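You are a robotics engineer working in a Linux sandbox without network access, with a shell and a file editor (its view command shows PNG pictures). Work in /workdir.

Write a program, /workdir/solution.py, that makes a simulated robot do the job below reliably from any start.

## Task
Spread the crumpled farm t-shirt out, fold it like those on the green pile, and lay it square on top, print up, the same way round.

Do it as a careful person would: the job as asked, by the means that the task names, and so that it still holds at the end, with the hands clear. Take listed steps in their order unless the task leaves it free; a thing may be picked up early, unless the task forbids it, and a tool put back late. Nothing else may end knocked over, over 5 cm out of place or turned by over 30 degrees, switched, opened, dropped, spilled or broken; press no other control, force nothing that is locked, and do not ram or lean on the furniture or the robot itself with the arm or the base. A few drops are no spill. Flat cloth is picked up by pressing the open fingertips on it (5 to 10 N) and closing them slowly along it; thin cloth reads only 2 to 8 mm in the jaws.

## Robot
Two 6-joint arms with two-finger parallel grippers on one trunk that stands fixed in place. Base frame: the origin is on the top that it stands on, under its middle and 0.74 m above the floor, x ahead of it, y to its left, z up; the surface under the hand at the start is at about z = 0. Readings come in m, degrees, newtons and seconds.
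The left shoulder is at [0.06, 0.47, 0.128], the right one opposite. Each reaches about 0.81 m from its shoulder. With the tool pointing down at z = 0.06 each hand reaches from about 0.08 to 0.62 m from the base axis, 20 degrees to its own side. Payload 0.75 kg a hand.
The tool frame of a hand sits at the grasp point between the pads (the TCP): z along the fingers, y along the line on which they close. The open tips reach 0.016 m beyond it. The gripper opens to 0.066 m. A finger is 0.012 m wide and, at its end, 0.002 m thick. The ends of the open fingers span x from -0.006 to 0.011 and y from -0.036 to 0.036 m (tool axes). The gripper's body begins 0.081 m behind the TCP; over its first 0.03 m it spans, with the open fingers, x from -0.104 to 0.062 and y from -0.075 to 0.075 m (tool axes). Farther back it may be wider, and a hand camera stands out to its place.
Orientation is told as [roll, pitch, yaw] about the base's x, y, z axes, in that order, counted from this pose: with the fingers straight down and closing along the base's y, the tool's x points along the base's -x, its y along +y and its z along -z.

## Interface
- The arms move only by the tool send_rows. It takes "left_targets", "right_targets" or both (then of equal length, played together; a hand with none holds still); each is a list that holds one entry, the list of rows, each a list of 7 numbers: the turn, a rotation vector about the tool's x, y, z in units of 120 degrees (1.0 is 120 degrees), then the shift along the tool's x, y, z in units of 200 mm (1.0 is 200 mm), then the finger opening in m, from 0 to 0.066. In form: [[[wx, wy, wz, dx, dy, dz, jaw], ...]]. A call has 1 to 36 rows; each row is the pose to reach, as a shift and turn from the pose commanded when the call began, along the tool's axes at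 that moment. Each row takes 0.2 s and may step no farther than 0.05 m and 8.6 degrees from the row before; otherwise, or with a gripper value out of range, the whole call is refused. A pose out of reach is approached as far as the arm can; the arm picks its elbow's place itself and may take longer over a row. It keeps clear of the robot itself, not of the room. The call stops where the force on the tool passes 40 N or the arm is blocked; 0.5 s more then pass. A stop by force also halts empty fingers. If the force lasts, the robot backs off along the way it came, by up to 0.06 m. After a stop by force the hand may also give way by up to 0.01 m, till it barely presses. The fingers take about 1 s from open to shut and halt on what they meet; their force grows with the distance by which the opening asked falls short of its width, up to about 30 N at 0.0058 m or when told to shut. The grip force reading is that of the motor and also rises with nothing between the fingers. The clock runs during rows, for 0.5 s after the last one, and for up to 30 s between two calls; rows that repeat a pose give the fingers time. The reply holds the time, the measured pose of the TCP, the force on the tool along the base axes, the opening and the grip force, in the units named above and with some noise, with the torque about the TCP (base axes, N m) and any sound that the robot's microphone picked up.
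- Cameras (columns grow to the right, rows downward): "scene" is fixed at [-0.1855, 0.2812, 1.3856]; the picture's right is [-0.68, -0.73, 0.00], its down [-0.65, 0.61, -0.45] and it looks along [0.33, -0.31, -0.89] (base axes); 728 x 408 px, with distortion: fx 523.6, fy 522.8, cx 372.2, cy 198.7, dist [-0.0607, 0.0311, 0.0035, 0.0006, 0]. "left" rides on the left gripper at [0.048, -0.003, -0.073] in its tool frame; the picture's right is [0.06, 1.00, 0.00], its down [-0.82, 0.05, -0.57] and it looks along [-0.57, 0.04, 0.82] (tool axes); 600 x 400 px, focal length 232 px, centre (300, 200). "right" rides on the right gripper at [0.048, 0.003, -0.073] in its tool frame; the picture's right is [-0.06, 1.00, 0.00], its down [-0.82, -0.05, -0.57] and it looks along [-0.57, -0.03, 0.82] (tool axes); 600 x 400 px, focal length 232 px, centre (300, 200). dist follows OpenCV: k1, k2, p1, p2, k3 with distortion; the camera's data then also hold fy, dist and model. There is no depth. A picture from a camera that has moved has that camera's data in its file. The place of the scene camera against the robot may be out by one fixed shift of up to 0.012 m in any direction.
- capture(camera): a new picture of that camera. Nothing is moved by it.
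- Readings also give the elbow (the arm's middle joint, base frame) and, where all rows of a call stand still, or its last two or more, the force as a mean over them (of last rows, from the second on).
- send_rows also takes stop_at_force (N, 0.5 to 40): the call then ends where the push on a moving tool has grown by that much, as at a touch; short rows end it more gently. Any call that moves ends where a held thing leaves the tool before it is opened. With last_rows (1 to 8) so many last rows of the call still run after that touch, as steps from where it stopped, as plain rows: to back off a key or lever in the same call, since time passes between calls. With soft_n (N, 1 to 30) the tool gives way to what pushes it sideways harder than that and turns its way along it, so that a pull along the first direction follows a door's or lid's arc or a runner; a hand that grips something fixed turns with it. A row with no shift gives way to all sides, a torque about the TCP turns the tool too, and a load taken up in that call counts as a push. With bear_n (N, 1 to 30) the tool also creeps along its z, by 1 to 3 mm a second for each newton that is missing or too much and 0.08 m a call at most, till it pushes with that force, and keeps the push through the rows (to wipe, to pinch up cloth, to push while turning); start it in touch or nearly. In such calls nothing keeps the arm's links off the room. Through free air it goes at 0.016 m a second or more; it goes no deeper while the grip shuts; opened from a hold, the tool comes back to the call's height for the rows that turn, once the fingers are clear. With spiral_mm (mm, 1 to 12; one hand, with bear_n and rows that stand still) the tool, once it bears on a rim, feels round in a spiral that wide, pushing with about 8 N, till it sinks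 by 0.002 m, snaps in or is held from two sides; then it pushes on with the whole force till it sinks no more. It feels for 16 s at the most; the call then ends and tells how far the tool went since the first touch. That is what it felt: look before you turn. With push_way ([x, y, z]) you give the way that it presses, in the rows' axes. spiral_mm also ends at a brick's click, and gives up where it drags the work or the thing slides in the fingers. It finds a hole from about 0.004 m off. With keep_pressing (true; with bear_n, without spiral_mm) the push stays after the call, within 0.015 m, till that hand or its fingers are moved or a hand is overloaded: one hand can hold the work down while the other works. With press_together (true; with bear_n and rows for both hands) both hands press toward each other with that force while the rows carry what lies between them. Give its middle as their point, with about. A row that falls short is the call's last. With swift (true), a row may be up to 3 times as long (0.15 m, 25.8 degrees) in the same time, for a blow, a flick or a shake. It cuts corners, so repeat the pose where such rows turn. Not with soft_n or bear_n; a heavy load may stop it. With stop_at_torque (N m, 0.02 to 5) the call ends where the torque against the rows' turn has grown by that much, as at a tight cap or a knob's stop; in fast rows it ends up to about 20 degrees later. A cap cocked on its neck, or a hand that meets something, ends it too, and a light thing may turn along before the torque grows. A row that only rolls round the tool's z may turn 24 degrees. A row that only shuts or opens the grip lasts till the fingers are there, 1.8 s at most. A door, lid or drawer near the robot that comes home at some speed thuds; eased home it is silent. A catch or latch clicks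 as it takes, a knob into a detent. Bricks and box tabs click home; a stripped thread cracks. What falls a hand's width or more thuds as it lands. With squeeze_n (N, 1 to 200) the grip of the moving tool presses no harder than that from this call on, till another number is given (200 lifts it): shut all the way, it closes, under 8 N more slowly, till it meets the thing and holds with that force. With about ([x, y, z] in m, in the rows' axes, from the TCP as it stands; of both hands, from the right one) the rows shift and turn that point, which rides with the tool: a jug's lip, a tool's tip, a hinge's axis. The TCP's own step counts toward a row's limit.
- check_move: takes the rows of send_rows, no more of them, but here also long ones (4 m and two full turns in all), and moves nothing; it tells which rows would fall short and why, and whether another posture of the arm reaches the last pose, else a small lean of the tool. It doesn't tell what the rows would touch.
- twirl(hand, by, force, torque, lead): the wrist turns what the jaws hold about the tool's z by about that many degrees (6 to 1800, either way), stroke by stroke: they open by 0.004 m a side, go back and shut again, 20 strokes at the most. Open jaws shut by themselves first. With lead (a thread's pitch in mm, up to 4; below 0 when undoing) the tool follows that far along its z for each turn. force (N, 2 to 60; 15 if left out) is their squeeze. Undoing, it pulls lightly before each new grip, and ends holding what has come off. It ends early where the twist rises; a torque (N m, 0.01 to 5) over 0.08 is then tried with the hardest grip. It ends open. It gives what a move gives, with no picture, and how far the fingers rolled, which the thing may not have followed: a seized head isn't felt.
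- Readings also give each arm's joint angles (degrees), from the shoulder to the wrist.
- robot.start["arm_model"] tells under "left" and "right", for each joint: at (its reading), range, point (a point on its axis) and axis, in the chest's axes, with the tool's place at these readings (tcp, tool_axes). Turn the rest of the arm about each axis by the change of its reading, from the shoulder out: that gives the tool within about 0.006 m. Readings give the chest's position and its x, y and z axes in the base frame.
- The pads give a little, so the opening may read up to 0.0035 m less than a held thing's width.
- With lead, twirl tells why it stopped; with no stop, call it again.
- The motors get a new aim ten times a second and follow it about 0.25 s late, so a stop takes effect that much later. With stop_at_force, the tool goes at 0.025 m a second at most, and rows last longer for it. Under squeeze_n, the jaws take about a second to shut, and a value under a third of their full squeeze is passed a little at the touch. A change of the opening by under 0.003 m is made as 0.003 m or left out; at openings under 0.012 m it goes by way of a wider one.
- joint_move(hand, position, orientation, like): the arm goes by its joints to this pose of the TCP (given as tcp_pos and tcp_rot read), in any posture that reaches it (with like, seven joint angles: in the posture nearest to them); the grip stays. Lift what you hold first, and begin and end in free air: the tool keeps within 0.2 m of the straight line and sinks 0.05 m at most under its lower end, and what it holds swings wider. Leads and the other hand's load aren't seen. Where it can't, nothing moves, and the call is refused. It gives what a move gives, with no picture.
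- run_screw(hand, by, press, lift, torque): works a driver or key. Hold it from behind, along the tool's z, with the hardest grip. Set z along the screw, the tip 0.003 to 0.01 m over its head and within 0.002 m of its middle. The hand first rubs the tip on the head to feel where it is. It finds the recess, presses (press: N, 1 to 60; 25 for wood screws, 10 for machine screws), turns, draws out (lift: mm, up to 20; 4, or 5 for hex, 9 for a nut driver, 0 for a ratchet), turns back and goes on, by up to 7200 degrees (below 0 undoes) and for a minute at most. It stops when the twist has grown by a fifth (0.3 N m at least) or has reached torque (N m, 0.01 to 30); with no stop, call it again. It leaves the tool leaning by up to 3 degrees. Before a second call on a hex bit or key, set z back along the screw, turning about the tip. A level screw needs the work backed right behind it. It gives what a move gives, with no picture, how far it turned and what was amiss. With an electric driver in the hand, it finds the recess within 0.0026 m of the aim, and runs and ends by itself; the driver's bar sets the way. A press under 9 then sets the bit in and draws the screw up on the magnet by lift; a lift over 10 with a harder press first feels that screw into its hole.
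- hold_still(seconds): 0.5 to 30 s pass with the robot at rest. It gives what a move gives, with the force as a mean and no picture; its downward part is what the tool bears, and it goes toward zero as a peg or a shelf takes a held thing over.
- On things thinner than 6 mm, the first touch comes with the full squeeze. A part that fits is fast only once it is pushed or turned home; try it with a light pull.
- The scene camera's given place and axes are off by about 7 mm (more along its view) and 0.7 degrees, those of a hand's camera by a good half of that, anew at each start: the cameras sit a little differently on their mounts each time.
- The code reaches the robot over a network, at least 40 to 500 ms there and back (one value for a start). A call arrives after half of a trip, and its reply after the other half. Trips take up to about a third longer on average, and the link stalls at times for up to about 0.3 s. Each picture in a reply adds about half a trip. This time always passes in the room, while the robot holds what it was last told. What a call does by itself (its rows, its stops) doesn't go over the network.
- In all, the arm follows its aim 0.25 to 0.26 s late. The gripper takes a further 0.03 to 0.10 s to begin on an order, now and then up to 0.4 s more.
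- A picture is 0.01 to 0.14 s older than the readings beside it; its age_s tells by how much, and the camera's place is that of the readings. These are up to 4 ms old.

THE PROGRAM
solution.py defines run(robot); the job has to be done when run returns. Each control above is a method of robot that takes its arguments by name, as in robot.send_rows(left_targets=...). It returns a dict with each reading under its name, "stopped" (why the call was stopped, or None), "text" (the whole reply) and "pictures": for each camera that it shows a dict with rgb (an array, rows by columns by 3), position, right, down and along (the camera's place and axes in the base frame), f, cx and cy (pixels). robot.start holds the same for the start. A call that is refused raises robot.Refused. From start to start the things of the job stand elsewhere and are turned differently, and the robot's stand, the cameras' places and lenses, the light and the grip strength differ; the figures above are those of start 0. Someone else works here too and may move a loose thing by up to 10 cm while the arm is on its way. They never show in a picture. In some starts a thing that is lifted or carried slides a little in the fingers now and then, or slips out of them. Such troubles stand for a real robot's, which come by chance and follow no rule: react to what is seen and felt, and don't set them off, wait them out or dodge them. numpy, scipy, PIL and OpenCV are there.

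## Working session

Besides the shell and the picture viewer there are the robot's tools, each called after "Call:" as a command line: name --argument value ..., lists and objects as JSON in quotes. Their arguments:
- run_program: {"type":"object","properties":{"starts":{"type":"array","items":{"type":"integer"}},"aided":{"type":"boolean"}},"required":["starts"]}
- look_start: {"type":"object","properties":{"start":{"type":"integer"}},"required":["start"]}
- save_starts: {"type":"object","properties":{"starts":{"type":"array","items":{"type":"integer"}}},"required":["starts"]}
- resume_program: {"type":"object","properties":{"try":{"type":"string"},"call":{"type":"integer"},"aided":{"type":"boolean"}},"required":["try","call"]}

Start 0 reads:
clock: 0.0
left_tcp_pos: [0.2827, 0.4086, 0.3268]
left_tcp_rot: [0.3, 0.8, 0.0]
left_force: [-0.3, 0.0, -0.7]
left_wrist_torque: [-0.01, -0.01, -0.02]
left_grip_width: 0.066
left_grasp_force: 0.1
left_joint angles: [15.5, -20.6, 0.0, 91.8, -0.1, 109.7, 15.5]
left_elbow: [0.0121, 0.4831, 0.43]
right_tcp_pos: [0.3002, -0.4703, 0.324]
right_tcp_rot: [0.0, 1.0, -0.4]
right_force: [0.5, 0.2, -0.2]
right_wrist_torque: [-0.03, -0.01, 0.01]
right_grip_width: 0.066
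right_grasp_force: 0.0
right_joint angles: [-0.1, -19.0, 0.0, 91.1, 0.0, 109.0, 0.3]
right_elbow: [0.0181, -0.47, 0.4311]
chest position: [0.0, 0.0002, 0.1281]
chest axes: [[1.0, 0.0, 0.0], [0.0, 1.0, 0.0], [0.0, 0.0, 1.0]]
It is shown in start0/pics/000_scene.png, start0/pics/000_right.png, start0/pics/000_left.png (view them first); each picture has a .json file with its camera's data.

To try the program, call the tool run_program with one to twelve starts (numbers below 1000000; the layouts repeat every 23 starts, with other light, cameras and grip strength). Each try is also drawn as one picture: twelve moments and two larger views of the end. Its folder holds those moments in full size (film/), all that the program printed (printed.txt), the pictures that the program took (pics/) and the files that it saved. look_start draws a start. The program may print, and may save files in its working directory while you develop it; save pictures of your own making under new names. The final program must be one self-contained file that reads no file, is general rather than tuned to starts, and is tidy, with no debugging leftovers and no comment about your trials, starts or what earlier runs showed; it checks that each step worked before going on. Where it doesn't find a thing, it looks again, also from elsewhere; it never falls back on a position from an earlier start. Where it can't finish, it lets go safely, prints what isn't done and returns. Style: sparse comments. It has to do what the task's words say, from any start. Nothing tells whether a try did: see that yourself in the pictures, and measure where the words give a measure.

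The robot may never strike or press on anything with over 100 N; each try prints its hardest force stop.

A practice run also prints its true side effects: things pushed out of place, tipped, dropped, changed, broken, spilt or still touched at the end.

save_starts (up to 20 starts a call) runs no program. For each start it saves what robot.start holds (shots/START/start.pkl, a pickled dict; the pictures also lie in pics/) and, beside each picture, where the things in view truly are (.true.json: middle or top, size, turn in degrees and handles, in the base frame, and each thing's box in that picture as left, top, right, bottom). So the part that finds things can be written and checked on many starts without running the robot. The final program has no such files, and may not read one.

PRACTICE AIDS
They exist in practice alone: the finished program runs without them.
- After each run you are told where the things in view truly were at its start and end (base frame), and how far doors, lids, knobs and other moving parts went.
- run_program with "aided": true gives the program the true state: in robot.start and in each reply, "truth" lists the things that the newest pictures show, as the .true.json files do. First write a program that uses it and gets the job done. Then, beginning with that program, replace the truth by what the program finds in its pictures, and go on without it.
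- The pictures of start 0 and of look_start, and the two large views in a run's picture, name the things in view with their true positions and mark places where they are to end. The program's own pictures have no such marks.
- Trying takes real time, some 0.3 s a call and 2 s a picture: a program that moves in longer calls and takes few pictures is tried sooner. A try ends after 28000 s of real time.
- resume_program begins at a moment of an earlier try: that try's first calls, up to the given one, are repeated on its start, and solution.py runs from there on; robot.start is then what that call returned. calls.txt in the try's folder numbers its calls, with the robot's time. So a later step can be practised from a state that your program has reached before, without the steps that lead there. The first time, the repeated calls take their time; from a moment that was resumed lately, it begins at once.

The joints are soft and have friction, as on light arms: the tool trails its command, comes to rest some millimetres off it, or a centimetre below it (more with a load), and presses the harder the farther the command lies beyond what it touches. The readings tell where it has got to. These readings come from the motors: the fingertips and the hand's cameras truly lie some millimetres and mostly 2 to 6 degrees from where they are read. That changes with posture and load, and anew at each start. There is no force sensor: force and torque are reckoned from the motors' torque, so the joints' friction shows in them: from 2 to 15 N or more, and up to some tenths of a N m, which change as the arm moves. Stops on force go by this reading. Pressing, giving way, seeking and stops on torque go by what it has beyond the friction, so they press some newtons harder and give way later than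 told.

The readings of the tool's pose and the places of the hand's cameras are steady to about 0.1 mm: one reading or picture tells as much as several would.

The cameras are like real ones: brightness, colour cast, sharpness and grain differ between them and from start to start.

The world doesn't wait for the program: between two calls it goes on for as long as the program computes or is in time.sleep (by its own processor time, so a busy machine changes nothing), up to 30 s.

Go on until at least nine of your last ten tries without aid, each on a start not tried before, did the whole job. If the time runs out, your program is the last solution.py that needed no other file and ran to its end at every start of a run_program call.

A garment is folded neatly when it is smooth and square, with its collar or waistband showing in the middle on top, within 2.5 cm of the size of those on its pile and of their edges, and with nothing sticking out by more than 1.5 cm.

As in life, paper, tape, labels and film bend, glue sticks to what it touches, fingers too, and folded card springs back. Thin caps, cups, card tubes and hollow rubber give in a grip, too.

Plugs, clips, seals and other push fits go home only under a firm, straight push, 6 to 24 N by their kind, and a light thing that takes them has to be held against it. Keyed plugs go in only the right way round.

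```bash
cd /workdir; ls -laR . | head -50; cat start0/pics/*.json; nproc; free -g; python3 -c "import cv2, scipy, numpy; print(cv2.__version__, scipy.__version__, numpy.__version__)"; pip list 2>/dev/null
```

```text
.:
total 16
drwxr-xr-x  4 agent agent 4096 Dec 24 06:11 .
drwxr-xr-x 22 root  root  4096 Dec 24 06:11 ..
drwxr-xr-x  2 agent agent 4096 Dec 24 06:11 pics
drwxr-xr-x  3 agent agent 4096 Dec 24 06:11 start0

./pics:
total 8
drwxr-xr-x 2 agent agent 4096 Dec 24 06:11 .
drwxr-xr-x 4 agent agent 4096 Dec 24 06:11 ..

./start0:
total 12
drwxr-xr-x 3 agent agent 4096 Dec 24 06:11 .
drwxr-xr-x 4 agent agent 4096 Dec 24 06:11 ..
drwxr-xr-x 2 agent agent 4096 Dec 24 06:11 pics

./start0/pics:
total 1028
drwxr-xr-x 2 agent agent   4096 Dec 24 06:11 .
drwxr-xr-x 3 agent agent   4096 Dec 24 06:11 ..
-rw-r--r-- 1 agent agent    198 Jan  1  1970 000_left.json
-rw-r--r-- 1 agent agent 328133 Jan  1  1970 000_left.png
-rw-r--r-- 1 agent agent    199 Jan  1  1970 000_right.json
-rw-r--r-- 1 agent agent 285854 Jan  1  1970 000_right.png
-rw-r--r-- 1 agent agent    276 Jan  1  1970 000_scene.json
-rw-r--r-- 1 agent agent 411064 Jan  1  1970 000_scene.png
{"position": [0.2348, 0.4062, 0.4014], "right": [-0.0612, 0.9981, 0.0056], "down": [0.8246, 0.0473, 0.5638], "along": [0.5624, 0.0391, -0.8259], "f": 232.0, "cx": 300.0, "cy": 200.0, "age_s": 0.026}{"position": [0.2543, -0.4676, 0.3985], "right": [0.0666, 0.9977, -0.0011], "down": [0.8259, -0.0544, 0.5613], "along": [0.56, -0.0383, -0.8276], "f": 232.0, "cx": 300.0, "cy": 200.0, "age_s": 0.021}{"position": [-0.1855, 0.2812, 1.3856], "right": [-0.6813, -0.732, 0.0], "down": [-0.6531, 0.608, -0.4515], "along": [0.3305, -0.3076, -0.8923], "f": 523.6, "cx": 372.2, "cy": 198.7, "fy": 522.8, "dist": [-0.0607, 0.0311, 0.0035, 0.0006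, 0], "model": "radial", "age_s": 0.026}2
               total        used        free      shared  buff/cache   available
Mem:               3           0           3           0           0           3
Swap:              0           0           0
4.12.0 1.16.1 2.3.5
```

View /workdir/start0/pics/000_scene.png

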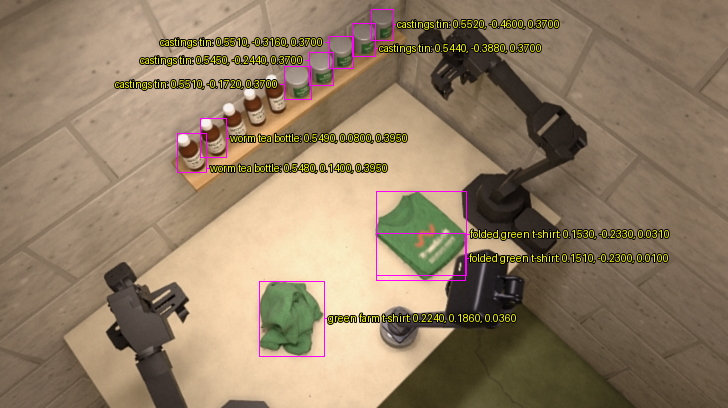

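View /workdir/start0/pics/000_right.png

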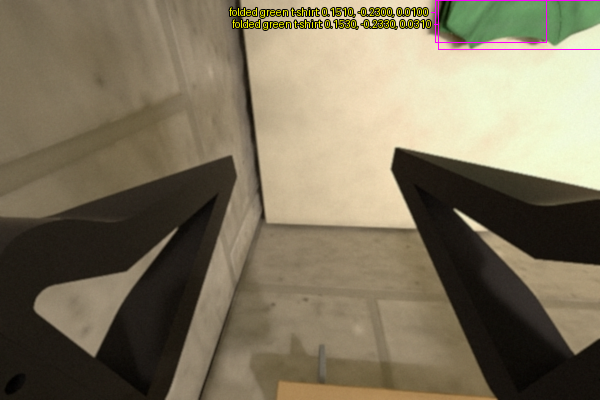

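View /workdir/start0/pics/000_left.png

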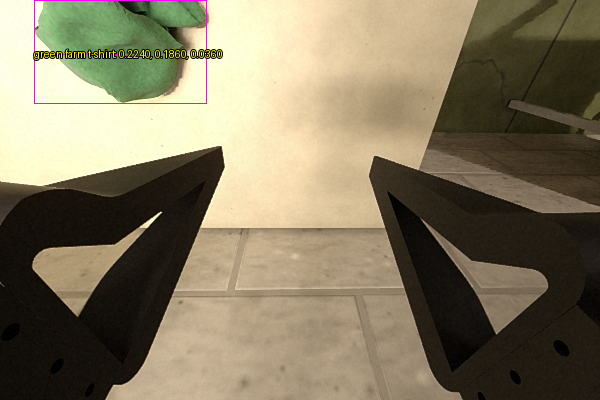

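Call:
save_starts --starts '[0,1,2,3,4,5,6,7,8,9,10,11,12,13,14,15,16,17,18,19]'

```text
shots/0: start.pkl, pics/000_scene.true.json, pics/000_right.true.json, pics/000_left.true.json
shots/1: start.pkl, pics/000_scene.true.json, pics/000_right.true.json, pics/000_left.true.json
shots/2: start.pkl, pics/000_scene.true.json, pics/000_right.true.json, pics/000_left.true.json
shots/3: start.pkl, pics/000_scene.true.json, pics/000_right.true.json, pics/000_left.true.json
shots/4: start.pkl, pics/000_scene.true.json, pics/000_right.true.json, pics/000_left.true.json
shots/5: start.pkl, pics/000_scene.true.json, pics/000_right.true.json, pics/000_left.true.json
shots/6: start.pkl, pics/000_scene.true.json, pics/000_right.true.json, pics/000_left.true.json
shots/7: start.pkl, pics/000_scene.true.json, pics/000_right.true.json, pics/000_left.true.json
shots/8: start.pkl, pics/000_scene.true.json, pics/000_right.true.json, pics/000_left.true.json
shots/9: start.pkl, pics/000_scene.true.json, pics/000_right.true.json, pics/000_left.true.json
shots/10: start.pkl, pics/000_scene.true.json, pics/000_right.true.json, pics/000_left.true.json
shots/11: start.pkl, pics/000_scene.true.json, pics/000_right.true.json, pics/000_left.true.json
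shots/12: start.pkl, pics/000_scene.true.json, pics/000_right.true.json, pics/000_left.true.json
shots/13: start.pkl, pics/000_scene.true.json, pics/000_right.true.json, pics/000_left.true.json
shots/14: start.pkl, pics/000_scene.true.json, pics/000_right.true.json, pics/000_left.true.json
shots/15: start.pkl, pics/000_scene.true.json, pics/000_right.true.json, pics/000_left.true.json
shots/16: start.pkl, pics/000_scene.true.json, pics/000_right.true.json, pics/000_left.true.json
shots/17: start.pkl, pics/000_scene.true.json, pics/000_right.true.json, pics/000_left.true.json
shots/18: start.pkl, pics/000_scene.true.json, pics/000_right.true.json, pics/000_left.true.json
shots/19: start.pkl, pics/000_scene.true.json, pics/000_right.true.json, pics/000_left.true.json
```

```bash
cd /workdir; ls -R shots | head -40; cat shots/0/pics/*scene*.true.json
```

```text
shots:
0
1
10
11
12
13
14
15
16
17
18
19
2
3
4
5
6
7
8
9

shots/0:
pics
start.pkl

shots/0/pics:
000_left.json
000_left.png
000_left.true.json
000_right.json
000_right.png
000_right.true.json
000_scene.json
000_scene.png
000_scene.true.json

shots/1:
pics
start.pkl
{"time_s": 0.0, "things": [{"name": "green farm t-shirt", "centre": [0.224, 0.186, 0.036], "corners": [[0.264, 0.098, 0.006], [0.312, 0.197, 0.023], [0.211, 0.292, 0.009], [0.117, 0.211, 0.008]], "top_z": 0.117, "own_corners": [[0.203, 0.164, 0.002], [0.225, 0.214, 0.002], [0.215, 0.273, 0.001], [0.266, 0.142, 0.001]], "lies_open": 0.17, "neck": [0.216, 0.228, 0.056], "box": [259, 281, 324, 356]}, {"name": "castings tin", "centre": [0.552, -0.46, 0.37], "size": [0.058, 0.058, 0.06], "yaw": -82.0, "tilt": 0, "foot_top_z": [0.34, 0.4], "box": [371, 9, 393, 40]}, {"name": "castings tin", "centre": [0.544, -0.388, 0.37], "size": [0.058, 0.058, 0.06], "yaw":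 -83.0, "tilt": 0, "foot_top_z": [0.34, 0.4], "box": [352, 23, 375, 56]}, {"name": "castings tin", "centre": [0.551, -0.316, 0.37], "size": [0.058, 0.058, 0.06], "yaw": -94.0, "tilt": 0, "foot_top_z": [0.34, 0.4], "box": [329, 36, 353, 68]}, {"name": "castings tin", "centre": [0.545, -0.244, 0.37], "size": [0.058, 0.058, 0.06], "yaw": -99.0, "tilt": 0, "foot_top_z": [0.34, 0.4], "box": [309, 52, 333, 85]}, {"name": "worm tea bottle", "centre": [0.548, 0.14, 0.395], "size": [0.042, 0.042, 0.11], "yaw": -90.0, "tilt": 0, "foot_top_z": [0.34, 0.45], "box": [177, 133, 206, 172]}, {"name": "castings tin", "centre": [0.551, -0.172, 0.37], "size": [0.058, 0.058, 0.06], "yaw": -91.0, "tilt": 0, "foot_top_z": [0.34, 0.4], "box": [284, 66, 311, 99]}, {"name": "folded green t-shirt", "centre": [0.153, -0.233, 0.031], "size": [0.189, 0.229, 0.021], "yaw": -89.0, "tilt": 0, "foot_top_z": [0.021, 0.042], "box": [376, 191, 466, 275]}, {"name": "folded green t-shirt", "centre": [0.151, -0.23, 0.01], "size": [0.189, 0.229, 0.021], "yaw": -91.0, "tilt": 0, "foot_top_z": [-0.002, 0.022], "box": [376, 233, 465, 280]}, {"name": "worm tea bottle", "centre": [0.549, 0.08, 0.395], "size": [0.042, 0.042, 0.11], "yaw": -99.0, "tilt": 0, "foot_top_z": [0.34, 0.45], "box": [200, 118, 226, 157]}]}
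```

Call:
save_starts --starts '[20,21,22,23,24,25,46,47]'

```text
shots/20: start.pkl, pics/000_scene.true.json, pics/000_right.true.json, pics/000_left.true.json
shots/21: start.pkl, pics/000_scene.true.json, pics/000_right.true.json, pics/000_left.true.json
shots/22: start.pkl, pics/000_scene.true.json, pics/000_right.true.json, pics/000_left.true.json
shots/23: start.pkl, pics/000_scene.true.json, pics/000_right.true.json, pics/000_left.true.json
shots/24: start.pkl, pics/000_scene.true.json, pics/000_right.true.json, pics/000_left.true.json
shots/25: start.pkl, pics/000_scene.true.json, pics/000_right.true.json, pics/000_left.true.json
shots/46: start.pkl, pics/000_scene.true.json, pics/000_right.true.json, pics/000_left.true.json
shots/47: start.pkl, pics/000_scene.true.json, pics/000_right.true.json, pics/000_left.true.json
```

```bash
cd /workdir; python3 -c "
import pickle, json, numpy as np, cv2
s=pickle.load(open('shots/0/start.pkl','rb'))
for k,v in s.items():
    if k=='pictures':
        for c,p in v.items(): print(c,{a:(b if a!='rgb' else b.shape) for a,b in p.items()})
    else: print(k,':',v)
for i in list(range(26))+[46,47]:
    try: t=json.load(open(f'shots/{i}/pics/000_scene.true.json'))
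    except: continue
    print(i)
    for th in t['things']:
        if 'shirt' in th['name']: print('   ',{k:v for k,v in th.items() if k not in ('corners','own_corners','box','tilt')})
    print('   ',sorted(set(th['name'] for th in t['things'])))
"

```

```text
stopped : None
text : clock: 0.0
left_tcp_pos: [0.2827, 0.4086, 0.3268]
left_tcp_rot: [0.3, 0.8, 0.0]
left_force: [-0.3, 0.0, -0.7]
left_wrist_torque: [-0.01, -0.01, -0.02]
left_grip_width: 0.066
left_grasp_force: 0.1
left_joint angles: [15.5, -20.6, 0.0, 91.8, -0.1, 109.7, 15.5]
left_elbow: [0.0121, 0.4831, 0.43]
right_tcp_pos: [0.3002, -0.4703, 0.324]
right_tcp_rot: [0.0, 1.0, -0.4]
right_force: [0.5, 0.2, -0.2]
right_wrist_torque: [-0.03, -0.01, 0.01]
right_grip_width: 0.066
right_grasp_force: 0.0
right_joint angles: [-0.1, -19.0, 0.0, 91.1, 0.0, 109.0, 0.3]
right_elbow: [0.0181, -0.47, 0.4311]
chest position: [0.0, 0.0002, 0.1281]
chest axes: [[1.0, 0.0, 0.0], [0.0, 1.0, 0.0], [0.0, 0.0, 1.0]]
clock : 0.0
left_tcp_pos : [0.2827, 0.4086, 0.3268]
left_tcp_rot : [0.3, 0.8, 0.0]
left_force : [-0.3, 0.0, -0.7]
left_wrist_torque : [-0.01, -0.01, -0.02]
left_grip_width : 0.066
left_grasp_force : 0.1
left_joint angles : [15.5, -20.6, 0.0, 91.8, -0.1, 109.7, 15.5]
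left_elbow : [0.0121, 0.4831, 0.43]
right_tcp_pos : [0.3002, -0.4703, 0.324]
right_tcp_rot : [0.0, 1.0, -0.4]
right_force : [0.5, 0.2, -0.2]
right_wrist_torque : [-0.03, -0.01, 0.01]
right_grip_width : 0.066
right_grasp_force : 0.0
right_joint angles : [-0.1, -19.0, 0.0, 91.1, 0.0, 109.0, 0.3]
right_elbow : [0.0181, -0.47, 0.4311]
chest position : [0.0, 0.0002, 0.1281]
chest axes : [[1.0, 0.0, 0.0], [0.0, 1.0, 0.0], [0.0, 0.0, 1.0]]
scene {'position': array([-0.1855,  0.2812,  1.3856]), 'right': array([-0.6813, -0.732 ,  0.    ]), 'down': array([-0.6531,  0.608 , -0.4515]), 'along': array([ 0.3305, -0.3076, -0.8923]), 'f': 523.6, 'cx': 372.2, 'cy': 198.7, 'fy': 522.8, 'dist': array([-0.0607,  0.0311,  0.0035,  0.0006,  0.    ]), 'model': 'radial', 'age_s': 0.026, 'rgb': (408, 728, 3)}
right {'position': array([ 0.2543, -0.4676,  0.3985]), 'right': array([ 0.0666,  0.9977, -0.0011]), 'down': array([ 0.8259, -0.0544,  0.5613]), 'along': array([ 0.56  , -0.0383, -0.8276]), 'f': 232.0, 'cx': 300.0, 'cy': 200.0, 'age_s': 0.021, 'rgb': (400, 600, 3)}
left {'position': array([0.2348, 0.4062, 0.4014]), 'right': array([-0.0612,  0.9981,  0.0056]), 'down': array([0.8246, 0.0473, 0.5638]), 'along': array([ 0.5624,  0.0391, -0.8259]), 'f': 232.0, 'cx': 300.0, 'cy': 200.0, 'age_s': 0.026, 'rgb': (400, 600, 3)}
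arm_model : {'left': {'at': [15.49, -20.58, 0.0, 91.82, -0.06, 109.7, 15.47], 'range': [[-175.0, 175.0], [-104.0, 70.0], [0.0, 0.0], [2.0, 178.0], [-175.0, 175.0], [-105.0, 126.0], [-175.0, 175.0]], 'point': [[0.06, 0.47, -0.048], [0.06, 0.47, 0.0], [0.06, 0.47, 0.0], [0.0121, 0.4833, 0.3018], [0.1946, 0.4327, 0.3662], [0.2858, 0.4074, 0.3983], [0.2842, 0.408, 0.2936]], 'axis': [[0.0, 0.0, -1.0], [0.267, 0.9637, 0.0], [0.0, 0.0, 0.0], [0.267, 0.9637, 0.0], [-0.9125, 0.2528, -0.3217], [0.2667, 0.9638, 0.0011], [0.0155, -0.0054, 0.9999]], 'slides': [False, False, False, False, False, False, False], 'tcp': [0.2828, 0.4085, 0.1986], 'tool_axes': [[-0.9999, -0.0008, 0.0147], [-0.0008, 1.0, 0.0054], [-0.0147, 0.0054, -0.9999]]}, 'right': {'at': [-0.12, -19.04, 0.0, 91.05, 0.02, 109.04, 0.27], 'range': [[-175.0, 175.0], [-104.0, 70.0], [0.0, 0.0], [2.0, 178.0], [-175.0, 175.0], [-105.0, 126.0], [-175.0, 175.0]], 'point': [[0.06, -0.47, -0.048], [0.06, -0.47, 0.0], [0.06, -0.47, 0.0], [0.0184, -0.4699, 0.3031], [0.2087, -0.4703, 0.3648], [0.3038, -0.4705, 0.3957], [0.3019, -0.4705, 0.291]], 'axis': [[0.0, 0.0, 1.0], [0.0021, 1.0, 0.0], [0.0, 0.0, 0.0], [0.0021, 1.0, 0.0], [0.9511, -0.002, 0.3088], [0.002, 1.0, 0.0004], [-0.0183, 0.0004, -0.9998]], 'slides': [False, False, False, False, False, False, False], 'tcp': [0.3002, -0.4704, 0.196], 'tool_axes': [[-0.9998, 0.0074, 0.0175], [0.0074, 1.0, 0.0003], [-0.0175, 0.0004, -0.9998]]}}
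0
    {'name': 'green farm t-shirt', 'centre': [0.224, 0.186, 0.036], 'top_z': 0.117, 'lies_open': 0.17, 'neck': [0.216, 0.228, 0.056]}
    {'name': 'folded green t-shirt', 'centre': [0.153, -0.233, 0.031], 'size': [0.189, 0.229, 0.021], 'yaw': -89.0, 'foot_top_z': [0.021, 0.042]}
    {'name': 'folded green t-shirt', 'centre': [0.151, -0.23, 0.01], 'size': [0.189, 0.229, 0.021], 'yaw': -91.0, 'foot_top_z': [-0.002, 0.022]}
    ['castings tin', 'folded green t-shirt', 'green farm t-shirt', 'worm tea bottle']
1
    {'name': 'green farm t-shirt', 'centre': [0.152, 0.222, 0.036], 'top_z': 0.117, 'lies_open': 0.17, 'neck': [0.131, 0.26, 0.056]}
    {'name': 'folded green t-shirt', 'centre': [0.153, -0.233, 0.031], 'size': [0.189, 0.229, 0.021], 'yaw': -89.0, 'foot_top_z': [0.021, 0.042]}
    {'name': 'folded green t-shirt', 'centre': [0.151, -0.23, 0.01], 'size': [0.189, 0.229, 0.021], 'yaw': -91.0, 'foot_top_z': [-0.002, 0.022]}
    ['castings tin', 'folded green t-shirt', 'green farm t-shirt', 'worm tea bottle']
2
    {'name': 'green farm t-shirt', 'centre': [0.21, 0.228, 0.036], 'top_z': 0.117, 'lies_open': 0.17, 'neck': [0.209, 0.272, 0.056]}
    {'name': 'folded green t-shirt', 'centre': [0.203, -0.233, 0.031], 'size': [0.189, 0.229, 0.021], 'yaw': -89.0, 'foot_top_z': [0.021, 0.042]}
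    {'name': 'folded green t-shirt', 'centre': [0.201, -0.23, 0.01], 'size': [0.189, 0.229, 0.021], 'yaw': -91.0, 'foot_top_z': [-0.002, 0.022]}
    ['castings tin', 'folded green t-shirt', 'green farm t-shirt', 'worm tea bottle']
3
    {'name': 'green farm t-shirt', 'centre': [0.229, 0.204, 0.036], 'top_z': 0.117, 'lies_open': 0.17, 'neck': [0.221, 0.246, 0.056]}
    {'name': 'folded green t-shirt', 'centre': [0.153, -0.233, 0.031], 'size': [0.189, 0.229, 0.021], 'yaw': -89.0, 'foot_top_z': [0.021, 0.042]}
    {'name': 'folded green t-shirt', 'centre': [0.151, -0.23, 0.01], 'size': [0.189, 0.229, 0.021], 'yaw': -91.0, 'foot_top_z': [-0.002, 0.022]}
    ['castings tin', 'folded green t-shirt', 'green farm t-shirt', 'worm tea bottle']
4
    {'name': 'green farm t-shirt', 'centre': [0.274, 0.243, 0.036], 'top_z': 0.117, 'lies_open': 0.18, 'neck': [0.262, 0.285, 0.056]}
    {'name': 'folded green t-shirt', 'centre': [0.203, -0.233, 0.031], 'size': [0.189, 0.229, 0.021], 'yaw': -89.0, 'foot_top_z': [0.021, 0.042]}
    {'name': 'folded green t-shirt', 'centre': [0.201, -0.23, 0.01], 'size': [0.189, 0.229, 0.021], 'yaw': -91.0, 'foot_top_z': [-0.002, 0.022]}
    ['castings tin', 'folded green t-shirt', 'green farm t-shirt', 'worm tea bottle']
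5
    {'name': 'green farm t-shirt', 'centre': [0.151, 0.211, 0.036], 'top_z': 0.118, 'lies_open': 0.17, 'neck': [0.133, 0.25, 0.056]}
    {'name': 'folded green t-shirt', 'centre': [0.153, -0.233, 0.031], 'size': [0.189, 0.229, 0.021], 'yaw': -89.0, 'foot_top_z': [0.021, 0.042]}
    {'name': 'folded green t-shirt', 'centre': [0.151, -0.23, 0.01], 'size': [0.189, 0.229, 0.021], 'yaw': -91.0, 'foot_top_z': [-0.002, 0.022]}
    ['castings tin', 'folded green t-shirt', 'green farm t-shirt', 'worm tea bottle']
6
    {'name': 'green farm t-shirt', 'centre': [0.189, 0.205, 0.036], 'top_z': 0.118, 'lies_open': 0.17, 'neck': [0.161, 0.238, 0.056]}
    {'name': 'folded green t-shirt', 'centre': [0.153, -0.233, 0.031], 'size': [0.189, 0.229, 0.021], 'yaw': -89.0, 'foot_top_z': [0.021, 0.042]}
    {'name': 'folded green t-shirt', 'centre': [0.151, -0.23, 0.01], 'size': [0.189, 0.229, 0.021], 'yaw': -91.0, 'foot_top_z': [-0.002, 0.022]}
    ['castings tin', 'folded green t-shirt', 'green farm t-shirt', 'worm tea bottle']
7
    {'name': 'green farm t-shirt', 'centre': [0.219, 0.185, 0.036], 'top_z': 0.118, 'lies_open': 0.18, 'neck': [0.22, 0.229, 0.056]}
    {'name': 'folded green t-shirt', 'centre': [0.153, -0.233, 0.031], 'size': [0.189, 0.229, 0.021], 'yaw': -89.0, 'foot_top_z': [0.021, 0.042]}
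    {'name': 'folded green t-shirt', 'centre': [0.151, -0.23, 0.01], 'size': [0.189, 0.229, 0.021], 'yaw': -91.0, 'foot_top_z': [-0.002, 0.022]}
    ['castings tin', 'folded green t-shirt', 'green farm t-shirt', 'worm tea bottle']
8
    {'name': 'green farm t-shirt', 'centre': [0.15, 0.112, 0.036], 'top_z': 0.118, 'lies_open': 0.17, 'neck': [0.152, 0.156, 0.056]}
    {'name': 'folded green t-shirt', 'centre': [0.153, -0.233, 0.031], 'size': [0.189, 0.229, 0.021], 'yaw': -89.0, 'foot_top_z': [0.021, 0.042]}
    {'name': 'folded green t-shirt', 'centre': [0.151, -0.23, 0.01], 'size': [0.189, 0.229, 0.021], 'yaw': -91.0, 'foot_top_z': [-0.002, 0.022]}
    ['folded green t-shirt', 'green farm t-shirt', 'worm tea bottle']
9
    {'name': 'green farm t-shirt', 'centre': [0.2, 0.182, 0.036], 'top_z': 0.118, 'lies_open': 0.18, 'neck': [0.183, 0.223, 0.056]}
    {'name': 'folded green t-shirt', 'centre': [0.153, -0.233, 0.031], 'size': [0.189, 0.229, 0.021], 'yaw': -89.0, 'foot_top_z': [0.021, 0.042]}
    {'name': 'folded green t-shirt', 'centre': [0.151, -0.23, 0.01], 'size': [0.189, 0.229, 0.021], 'yaw': -91.0, 'foot_top_z': [-0.002, 0.022]}
    ['castings tin', 'folded green t-shirt', 'green farm t-shirt', 'worm tea bottle']
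10
    {'name': 'green farm t-shirt', 'centre': [0.157, 0.212, 0.036], 'top_z': 0.118, 'lies_open': 0.17, 'neck': [0.127, 0.243, 0.056]}
    {'name': 'folded green t-shirt', 'centre': [0.153, -0.233, 0.031], 'size': [0.189, 0.229, 0.021], 'yaw': -89.0, 'foot_top_z': [0.021, 0.042]}
    {'name': 'folded green t-shirt', 'centre': [0.151, -0.23, 0.01], 'size': [0.189, 0.229, 0.021], 'yaw': -91.0, 'foot_top_z': [-0.002, 0.022]}
    ['castings tin', 'folded green t-shirt', 'green farm t-shirt', 'worm tea bottle']
11
    {'name': 'green farm t-shirt', 'centre': [0.226, 0.226, 0.036], 'top_z': 0.118, 'lies_open': 0.17, 'neck': [0.221, 0.269, 0.056]}
    {'name': 'folded green t-shirt', 'centre': [0.153, -0.233, 0.031], 'size': [0.189, 0.229, 0.021], 'yaw': -89.0, 'foot_top_z': [0.021, 0.042]}
    {'name': 'folded green t-shirt', 'centre': [0.151, -0.23, 0.01], 'size': [0.189, 0.229, 0.021], 'yaw': -91.0, 'foot_top_z': [-0.002, 0.022]}
    ['castings tin', 'folded green t-shirt', 'green farm t-shirt', 'worm tea bottle']
12
    {'name': 'green farm t-shirt', 'centre': [0.166, 0.166, 0.036], 'top_z': 0.117, 'lies_open': 0.17, 'neck': [0.136, 0.198, 0.056]}
    {'name': 'folded green t-shirt', 'centre': [0.153, -0.233, 0.031], 'size': [0.189, 0.229, 0.021], 'yaw': -89.0, 'foot_top_z': [0.021, 0.042]}
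    {'name': 'folded green t-shirt', 'centre': [0.151, -0.23, 0.01], 'size': [0.189, 0.229, 0.021], 'yaw': -91.0, 'foot_top_z': [-0.002, 0.022]}
    ['castings tin', 'folded green t-shirt', 'green farm t-shirt', 'worm tea bottle']
13
    {'name': 'green farm t-shirt', 'centre': [0.206, 0.208, 0.036], 'top_z': 0.117, 'lies_open': 0.17, 'neck': [0.186, 0.247, 0.056]}
    {'name': 'folded green t-shirt', 'centre': [0.153, -0.233, 0.031], 'size': [0.189, 0.229, 0.021], 'yaw': -89.0, 'foot_top_z': [0.021, 0.042]}
    {'name': 'folded green t-shirt', 'centre': [0.151, -0.23, 0.01], 'size': [0.189, 0.229, 0.021], 'yaw': -91.0, 'foot_top_z': [-0.002, 0.022]}
    ['castings tin', 'folded green t-shirt', 'green farm t-shirt', 'worm tea bottle']
14
    {'name': 'green farm t-shirt', 'centre': [0.229, 0.176, 0.036], 'top_z': 0.117, 'lies_open': 0.17, 'neck': [0.219, 0.218, 0.056]}
    {'name': 'folded green t-shirt', 'centre': [0.153, -0.233, 0.031], 'size': [0.189, 0.229, 0.021], 'yaw': -89.0, 'foot_top_z': [0.021, 0.042]}
    {'name': 'folded green t-shirt', 'centre': [0.151, -0.23, 0.01], 'size': [0.189, 0.229, 0.021], 'yaw': -91.0, 'foot_top_z': [-0.002, 0.022]}
    ['castings tin', 'folded green t-shirt', 'green farm t-shirt', 'worm tea bottle']
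15
    {'name': 'green farm t-shirt', 'centre': [0.135, 0.247, 0.036], 'top_z': 0.118, 'lies_open': 0.17, 'neck': [0.114, 0.285, 0.056]}
    {'name': 'folded green t-shirt', 'centre': [0.153, -0.233, 0.031], 'size': [0.189, 0.229, 0.021], 'yaw': -89.0, 'foot_top_z': [0.021, 0.042]}
    {'name': 'folded green t-shirt', 'centre': [0.151, -0.23, 0.01], 'size': [0.189, 0.229, 0.021], 'yaw': -91.0, 'foot_top_z': [-0.002, 0.022]}
    ['castings tin', 'folded green t-shirt', 'green farm t-shirt', 'worm tea bottle']
16
    {'name': 'green farm t-shirt', 'centre': [0.208, 0.131, 0.036], 'top_z': 0.117, 'lies_open': 0.17, 'neck': [0.197, 0.173, 0.056]}
    {'name': 'folded green t-shirt', 'centre': [0.153, -0.233, 0.031], 'size': [0.189, 0.229, 0.021], 'yaw': -89.0, 'foot_top_z': [0.021, 0.042]}
    {'name': 'folded green t-shirt', 'centre': [0.151, -0.23, 0.01], 'size': [0.189, 0.229, 0.021], 'yaw': -91.0, 'foot_top_z': [-0.002, 0.022]}
    ['castings tin', 'folded green t-shirt', 'green farm t-shirt', 'worm tea bottle']
17
    {'name': 'green farm t-shirt', 'centre': [0.225, 0.185, 0.036], 'top_z': 0.118, 'lies_open': 0.18, 'neck': [0.204, 0.224, 0.056]}
    {'name': 'folded green t-shirt', 'centre': [0.153, -0.233, 0.031], 'size': [0.189, 0.229, 0.021], 'yaw': -89.0, 'foot_top_z': [0.021, 0.042]}
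    {'name': 'folded green t-shirt', 'centre': [0.151, -0.23, 0.01], 'size': [0.189, 0.229, 0.021], 'yaw': -91.0, 'foot_top_z': [-0.002, 0.022]}
    ['folded green t-shirt', 'green farm t-shirt', 'worm tea bottle']
18
    {'name': 'green farm t-shirt', 'centre': [0.266, 0.244, 0.036], 'top_z': 0.118, 'lies_open': 0.17, 'neck': [0.246, 0.283, 0.056]}
    {'name': 'folded green t-shirt', 'centre': [0.203, -0.233, 0.031], 'size': [0.189, 0.229, 0.021], 'yaw': -89.0, 'foot_top_z': [0.021, 0.042]}
    {'name': 'folded green t-shirt', 'centre': [0.201, -0.23, 0.01], 'size': [0.189, 0.229, 0.021], 'yaw': -91.0, 'foot_top_z': [-0.002, 0.022]}
    ['folded green t-shirt', 'green farm t-shirt', 'worm tea bottle']
19
    {'name': 'green farm t-shirt', 'centre': [0.145, 0.22, 0.036], 'top_z': 0.118, 'lies_open': 0.17, 'neck': [0.121, 0.257, 0.056]}
    {'name': 'folded green t-shirt', 'centre': [0.153, -0.233, 0.031], 'size': [0.189, 0.229, 0.021], 'yaw': -89.0, 'foot_top_z': [0.021, 0.042]}
    {'name': 'folded green t-shirt', 'centre': [0.151, -0.23, 0.01], 'size': [0.189, 0.229, 0.021], 'yaw': -91.0, 'foot_top_z': [-0.002, 0.022]}
    ['castings tin', 'folded green t-shirt', 'green farm t-shirt', 'worm tea bottle']
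20
    {'name': 'green farm t-shirt', 'centre': [0.255, 0.212, 0.036], 'top_z': 0.117, 'lies_open': 0.17, 'neck': [0.246, 0.254, 0.056]}
    {'name': 'folded green t-shirt', 'centre': [0.203, -0.233, 0.031], 'size': [0.189, 0.229, 0.021], 'yaw': -89.0, 'foot_top_z': [0.021, 0.042]}
    {'name': 'folded green t-shirt', 'centre': [0.201, -0.23, 0.01], 'size': [0.189, 0.229, 0.021], 'yaw': -91.0, 'foot_top_z': [-0.002, 0.022]}
    ['castings tin', 'folded green t-shirt', 'green farm t-shirt', 'worm tea bottle']
21
    {'name': 'green farm t-shirt', 'centre': [0.233, 0.218, 0.036], 'top_z': 0.117, 'lies_open': 0.17, 'neck': [0.219, 0.259, 0.056]}
    {'name': 'folded green t-shirt', 'centre': [0.153, -0.233, 0.031], 'size': [0.189, 0.229, 0.021], 'yaw': -89.0, 'foot_top_z': [0.021, 0.042]}
    {'name': 'folded green t-shirt', 'centre': [0.151, -0.23, 0.01], 'size': [0.189, 0.229, 0.021], 'yaw': -91.0, 'foot_top_z': [-0.002, 0.022]}
    ['castings tin', 'folded green t-shirt', 'green farm t-shirt', 'worm tea bottle']
22
    {'name': 'green farm t-shirt', 'centre': [0.269, 0.183, 0.036], 'top_z': 0.117, 'lies_open': 0.17, 'neck': [0.262, 0.226, 0.056]}
    {'name': 'folded green t-shirt', 'centre': [0.203, -0.233, 0.031], 'size': [0.189, 0.229, 0.021], 'yaw': -89.0, 'foot_top_z': [0.021, 0.042]}
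    {'name': 'folded green t-shirt', 'centre': [0.201, -0.23, 0.01], 'size': [0.189, 0.229, 0.021], 'yaw': -91.0, 'foot_top_z': [-0.002, 0.022]}
    ['folded green t-shirt', 'green farm t-shirt', 'worm tea bottle']
23
    {'name': 'green farm t-shirt', 'centre': [0.224, 0.186, 0.036], 'top_z': 0.117, 'lies_open': 0.17, 'neck': [0.216, 0.228, 0.056]}
    {'name': 'folded green t-shirt', 'centre': [0.153, -0.233, 0.031], 'size': [0.189, 0.229, 0.021], 'yaw': -89.0, 'foot_top_z': [0.021, 0.042]}
    {'name': 'folded green t-shirt', 'centre': [0.151, -0.23, 0.01], 'size': [0.189, 0.229, 0.021], 'yaw': -91.0, 'foot_top_z': [-0.002, 0.022]}
    ['castings tin', 'folded green t-shirt', 'green farm t-shirt', 'worm tea bottle']
24
    {'name': 'green farm t-shirt', 'centre': [0.152, 0.222, 0.036], 'top_z': 0.117, 'lies_open': 0.17, 'neck': [0.131, 0.26, 0.056]}
    {'name': 'folded green t-shirt', 'centre': [0.153, -0.233, 0.031], 'size': [0.189, 0.229, 0.021], 'yaw': -89.0, 'foot_top_z': [0.021, 0.042]}
    {'name': 'folded green t-shirt', 'centre': [0.151, -0.23, 0.01], 'size': [0.189, 0.229, 0.021], 'yaw': -91.0, 'foot_top_z': [-0.002, 0.022]}
    ['castings tin', 'folded green t-shirt', 'green farm t-shirt', 'worm tea bottle']
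25
    {'name': 'green farm t-shirt', 'centre': [0.21, 0.228, 0.036], 'top_z': 0.117, 'lies_open': 0.17, 'neck': [0.209, 0.272, 0.056]}
    {'name': 'folded green t-shirt', 'centre': [0.203, -0.233, 0.031], 'size': [0.189, 0.229, 0.021], 'yaw': -89.0, 'foot_top_z': [0.021, 0.042]}
    {'name': 'folded green t-shirt', 'centre': [0.201, -0.23, 0.01], 'size': [0.189, 0.229, 0.021], 'yaw': -91.0, 'foot_top_z': [-0.002, 0.022]}
    ['castings tin', 'folded green t-shirt', 'green farm t-shirt', 'worm tea bottle']
46
    {'name': 'green farm t-shirt', 'centre': [0.224, 0.186, 0.036], 'top_z': 0.117, 'lies_open': 0.17, 'neck': [0.216, 0.228, 0.056]}
    {'name': 'folded green t-shirt', 'centre': [0.153, -0.233, 0.031], 'size': [0.189, 0.229, 0.021], 'yaw': -89.0, 'foot_top_z': [0.021, 0.042]}
    {'name': 'folded green t-shirt', 'centre': [0.151, -0.23, 0.01], 'size': [0.189, 0.229, 0.021], 'yaw': -91.0, 'foot_top_z': [-0.002, 0.022]}
    ['folded green t-shirt', 'green farm t-shirt', 'worm tea bottle']
47
    {'name': 'green farm t-shirt', 'centre': [0.152, 0.222, 0.036], 'top_z': 0.117, 'lies_open': 0.17, 'neck': [0.131, 0.26, 0.056]}
    {'name': 'folded green t-shirt', 'centre': [0.153, -0.233, 0.031], 'size': [0.189, 0.229, 0.021], 'yaw': -89.0, 'foot_top_z': [0.021, 0.042]}
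    {'name': 'folded green t-shirt', 'centre': [0.151, -0.23, 0.01], 'size': [0.189, 0.229, 0.021], 'yaw': -91.0, 'foot_top_z': [-0.002, 0.022]}
    ['folded green t-shirt', 'green farm t-shirt']
```

```bash
cd /workdir; mkdir -p v; python3 -c "
import pickle, json, numpy as np, cv2
ims=[]
for i in list(range(26))+[46,47]:
    s=pickle.load(open(f'shots/{i}/start.pkl','rb'))
    p=s['pictures']['scene']; im=p['rgb'][:,:,::-1].copy()
    print(i,p['position'],p['along'],p['f'],im.shape,s['left_tcp_pos'],s['right_tcp_pos'],s['chest position'], s['pictures']['left']['f'])
    cv2.putText(im,str(i),(10,30),0,1,(0,255,255),2); ims.append(cv2.resize(im,(728,408)))
for k in range(3):
    g=ims[9*k:9*k+9]
    cv2.imwrite(f'v/m{k}.jpg',np.vstack([np.hstack(g[3*r:3*r+3]) for r in range(3)]))
"

```

```text
0 [-0.1855  0.2812  1.3856] [ 0.3305 -0.3076 -0.8923] 523.6 (408, 728, 3) [0.2827, 0.4086, 0.3268] [0.3002, -0.4703, 0.324] [0.0, 0.0002, 0.1281] 232.0
1 [ 0.0407 -0.1136  1.0647] [ 0.2176  0.0115 -0.976 ] 523.6 (408, 728, 3) [0.2822, 0.3097, 0.3283] [0.3006, -0.4702, 0.3242] [0.0, -0.0002, 0.1281] 232.0
2 [-0.0636 -0.036   1.03  ] [ 0.3202  0.0235 -0.9471] 523.6 (408, 728, 3) [0.2551, 0.3329, 0.3665] [0.395, -0.4696, 0.2023] [0.0, 0.0001, 0.1283] 232.0
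3 [0.1089 0.0823 1.127 ] [ 0.1694 -0.0748 -0.9827] 523.6 (408, 728, 3) [0.3997, 0.4234, 0.2874] [0.3006, -0.4703, 0.3238] [0.0, 0.0001, 0.1281] 232.0
4 [ 0.1327 -0.0289  1.1003] [ 0.1109  0.0466 -0.9927] 491.5 (408, 728, 3) [0.344, 0.3819, 0.312] [0.3944, -0.4697, 0.2019] [0.0001, 0.0002, 0.128] 232.0
5 [-0.1601  0.1041  1.4159] [ 0.3186 -0.0828 -0.9443] 523.6 (408, 728, 3) [0.3464, 0.3976, 0.3312] [0.3004, -0.47, 0.3239] [-0.0001, 0.0002, 0.128] 232.0
6 [-0.1043 -0.2136  1.0361] [ 0.4073  0.1276 -0.9044] 523.6 (408, 728, 3) [0.2958, 0.3428, 0.3305] [0.3002, -0.4698, 0.3242] [0.0001, -0.0, 0.1282] 232.0
7 [-0.216   0.1241  1.4369] [ 0.3432 -0.0719 -0.9365] 523.6 (408, 728, 3) [0.347, 0.4629, 0.3358] [0.3002, -0.4689, 0.3239] [-0.0001, 0.0, 0.128] 232.0
8 [0.0616 0.0572 1.0962] [ 0.198  -0.0819 -0.9768] 523.6 (408, 728, 3) [0.2951, 0.376, 0.2913] [0.3004, -0.47, 0.3242] [0.0, -0.0, 0.1279] 232.0
9 [-0.119   0.0538  1.0834] [ 0.3613 -0.0509 -0.9311] 523.6 (408, 728, 3) [0.3935, 0.4332, 0.2906] [0.3002, -0.4701, 0.324] [0.0001, 0.0001, 0.128] 232.0
10 [-0.0588  0.0948  1.122 ] [ 0.3151 -0.0624 -0.947 ] 516.0 (408, 728, 3) [0.3269, 0.4933, 0.2903] [0.3004, -0.4701, 0.3241] [0.0002, 0.0001, 0.128] 232.0
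11 [ 0.0714 -0.1639  1.0691] [ 0.1771  0.0563 -0.9826] 523.6 (408, 728, 3) [0.3104, 0.3255, 0.264] [0.3003, -0.4694, 0.3244] [0.0001, 0.0001, 0.128] 232.0
12 [-0.089  -0.0208  1.108 ] [ 0.2934  0.0107 -0.9559] 515.1 (408, 728, 3) [0.2935, 0.4506, 0.3489] [0.3007, -0.47, 0.3244] [0.0, -0.0002, 0.1279] 232.0
13 [-0.0598 -0.19    1.0367] [ 0.3346  0.0772 -0.9392] 523.6 (408, 728, 3) [0.2907, 0.3016, 0.2899] [0.3, -0.4701, 0.3243] [-0.0002, 0.0001, 0.1278] 232.0
14 [-0.1539 -0.1394  1.0401] [ 0.4092  0.0687 -0.9098] 523.6 (408, 728, 3) [0.2668, 0.3591, 0.3474] [0.3001, -0.4699, 0.3238] [-0.0, 0.0003, 0.1279] 232.0
15 [-0.1714  0.0334  1.0463] [ 0.4266 -0.0426 -0.9034] 523.6 (408, 728, 3) [0.2982, 0.4026, 0.3396] [0.3005, -0.4694, 0.3245] [0.0001, -0.0, 0.1279] 232.0
16 [0.0339 0.0028 1.0891] [ 0.2076 -0.0214 -0.978 ] 514.2 (408, 728, 3) [0.2644, 0.358, 0.3381] [0.3002, -0.4695, 0.3241] [0.0001, -0.0001, 0.128] 232.0
17 [ 0.0882 -0.0371  1.101 ] [ 0.078  -0.0241 -0.9967] 471.3 (408, 728, 3) [0.3291, 0.3873, 0.2619] [0.3002, -0.4696, 0.3238] [-0.0001, -0.0001, 0.128] 232.0
18 [0.0777 0.0786 1.126 ] [ 0.1932 -0.0373 -0.9805] 523.6 (408, 728, 3) [0.3045, 0.4594, 0.2755] [0.3947, -0.4703, 0.202] [0.0001, -0.0, 0.1282] 232.0
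19 [-0.0225 -0.0561  1.0555] [ 0.2497 -0.0121 -0.9683] 523.6 (408, 728, 3) [0.2803, 0.3115, 0.3076] [0.3003, -0.4701, 0.3242] [-0.0001, 0.0001, 0.1279] 232.0
20 [0.0496 0.0934 1.1007] [ 0.2402 -0.0541 -0.9692] 523.6 (408, 728, 3) [0.3307, 0.4246, 0.3141] [0.3945, -0.4702, 0.2019] [-0.0, -0.0001, 0.128] 232.0
21 [-0.0537  0.1137  1.1132] [ 0.326  -0.0849 -0.9415] 523.6 (408, 728, 3) [0.3704, 0.4619, 0.2981] [0.3002, -0.4703, 0.3241] [-0.0001, -0.0, 0.1279] 232.0
22 [0.0417 0.1046 1.1015] [ 0.2442 -0.0639 -0.9676] 523.6 (408, 728, 3) [0.2932, 0.4269, 0.3147] [0.3948, -0.4701, 0.2019] [-0.0001, -0.0002, 0.1282] 232.0
23 [ 0.0138 -0.1414  1.0875] [ 0.2368  0.0498 -0.9703] 523.6 (408, 728, 3) [0.3295, 0.3844, 0.24] [0.3003, -0.4704, 0.3238] [0.0001, -0.0001, 0.128] 232.0
24 [-0.1226  0.0353  1.1035] [ 0.3486 -0.0172 -0.9371] 507.6 (408, 728, 3) [0.3321, 0.4569, 0.3492] [0.3005, -0.47, 0.3239] [0.0001, 0.0001, 0.1282] 232.0
25 [0.0098 0.0345 1.09  ] [ 0.2685 -0.0026 -0.9633] 523.6 (408, 728, 3) [0.3361, 0.4173, 0.3063] [0.3949, -0.4698, 0.2023] [-0.0003, 0.0002, 0.128] 232.0
46 [-0.0332 -0.0734  1.0673] [ 0.2236  0.0148 -0.9746] 523.3 (408, 728, 3) [0.2563, 0.3315, 0.3629] [0.3001, -0.4705, 0.324] [-0.0001, -0.0, 0.128] 232.0
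47 [ 0.0421 -0.0847  1.0726] [ 0.1728  0.0042 -0.9849] 514.2 (408, 728, 3) [0.2641, 0.3253, 0.3511] [0.3005, -0.4701, 0.3242] [0.0, 0.0, 0.1281] 232.0
```

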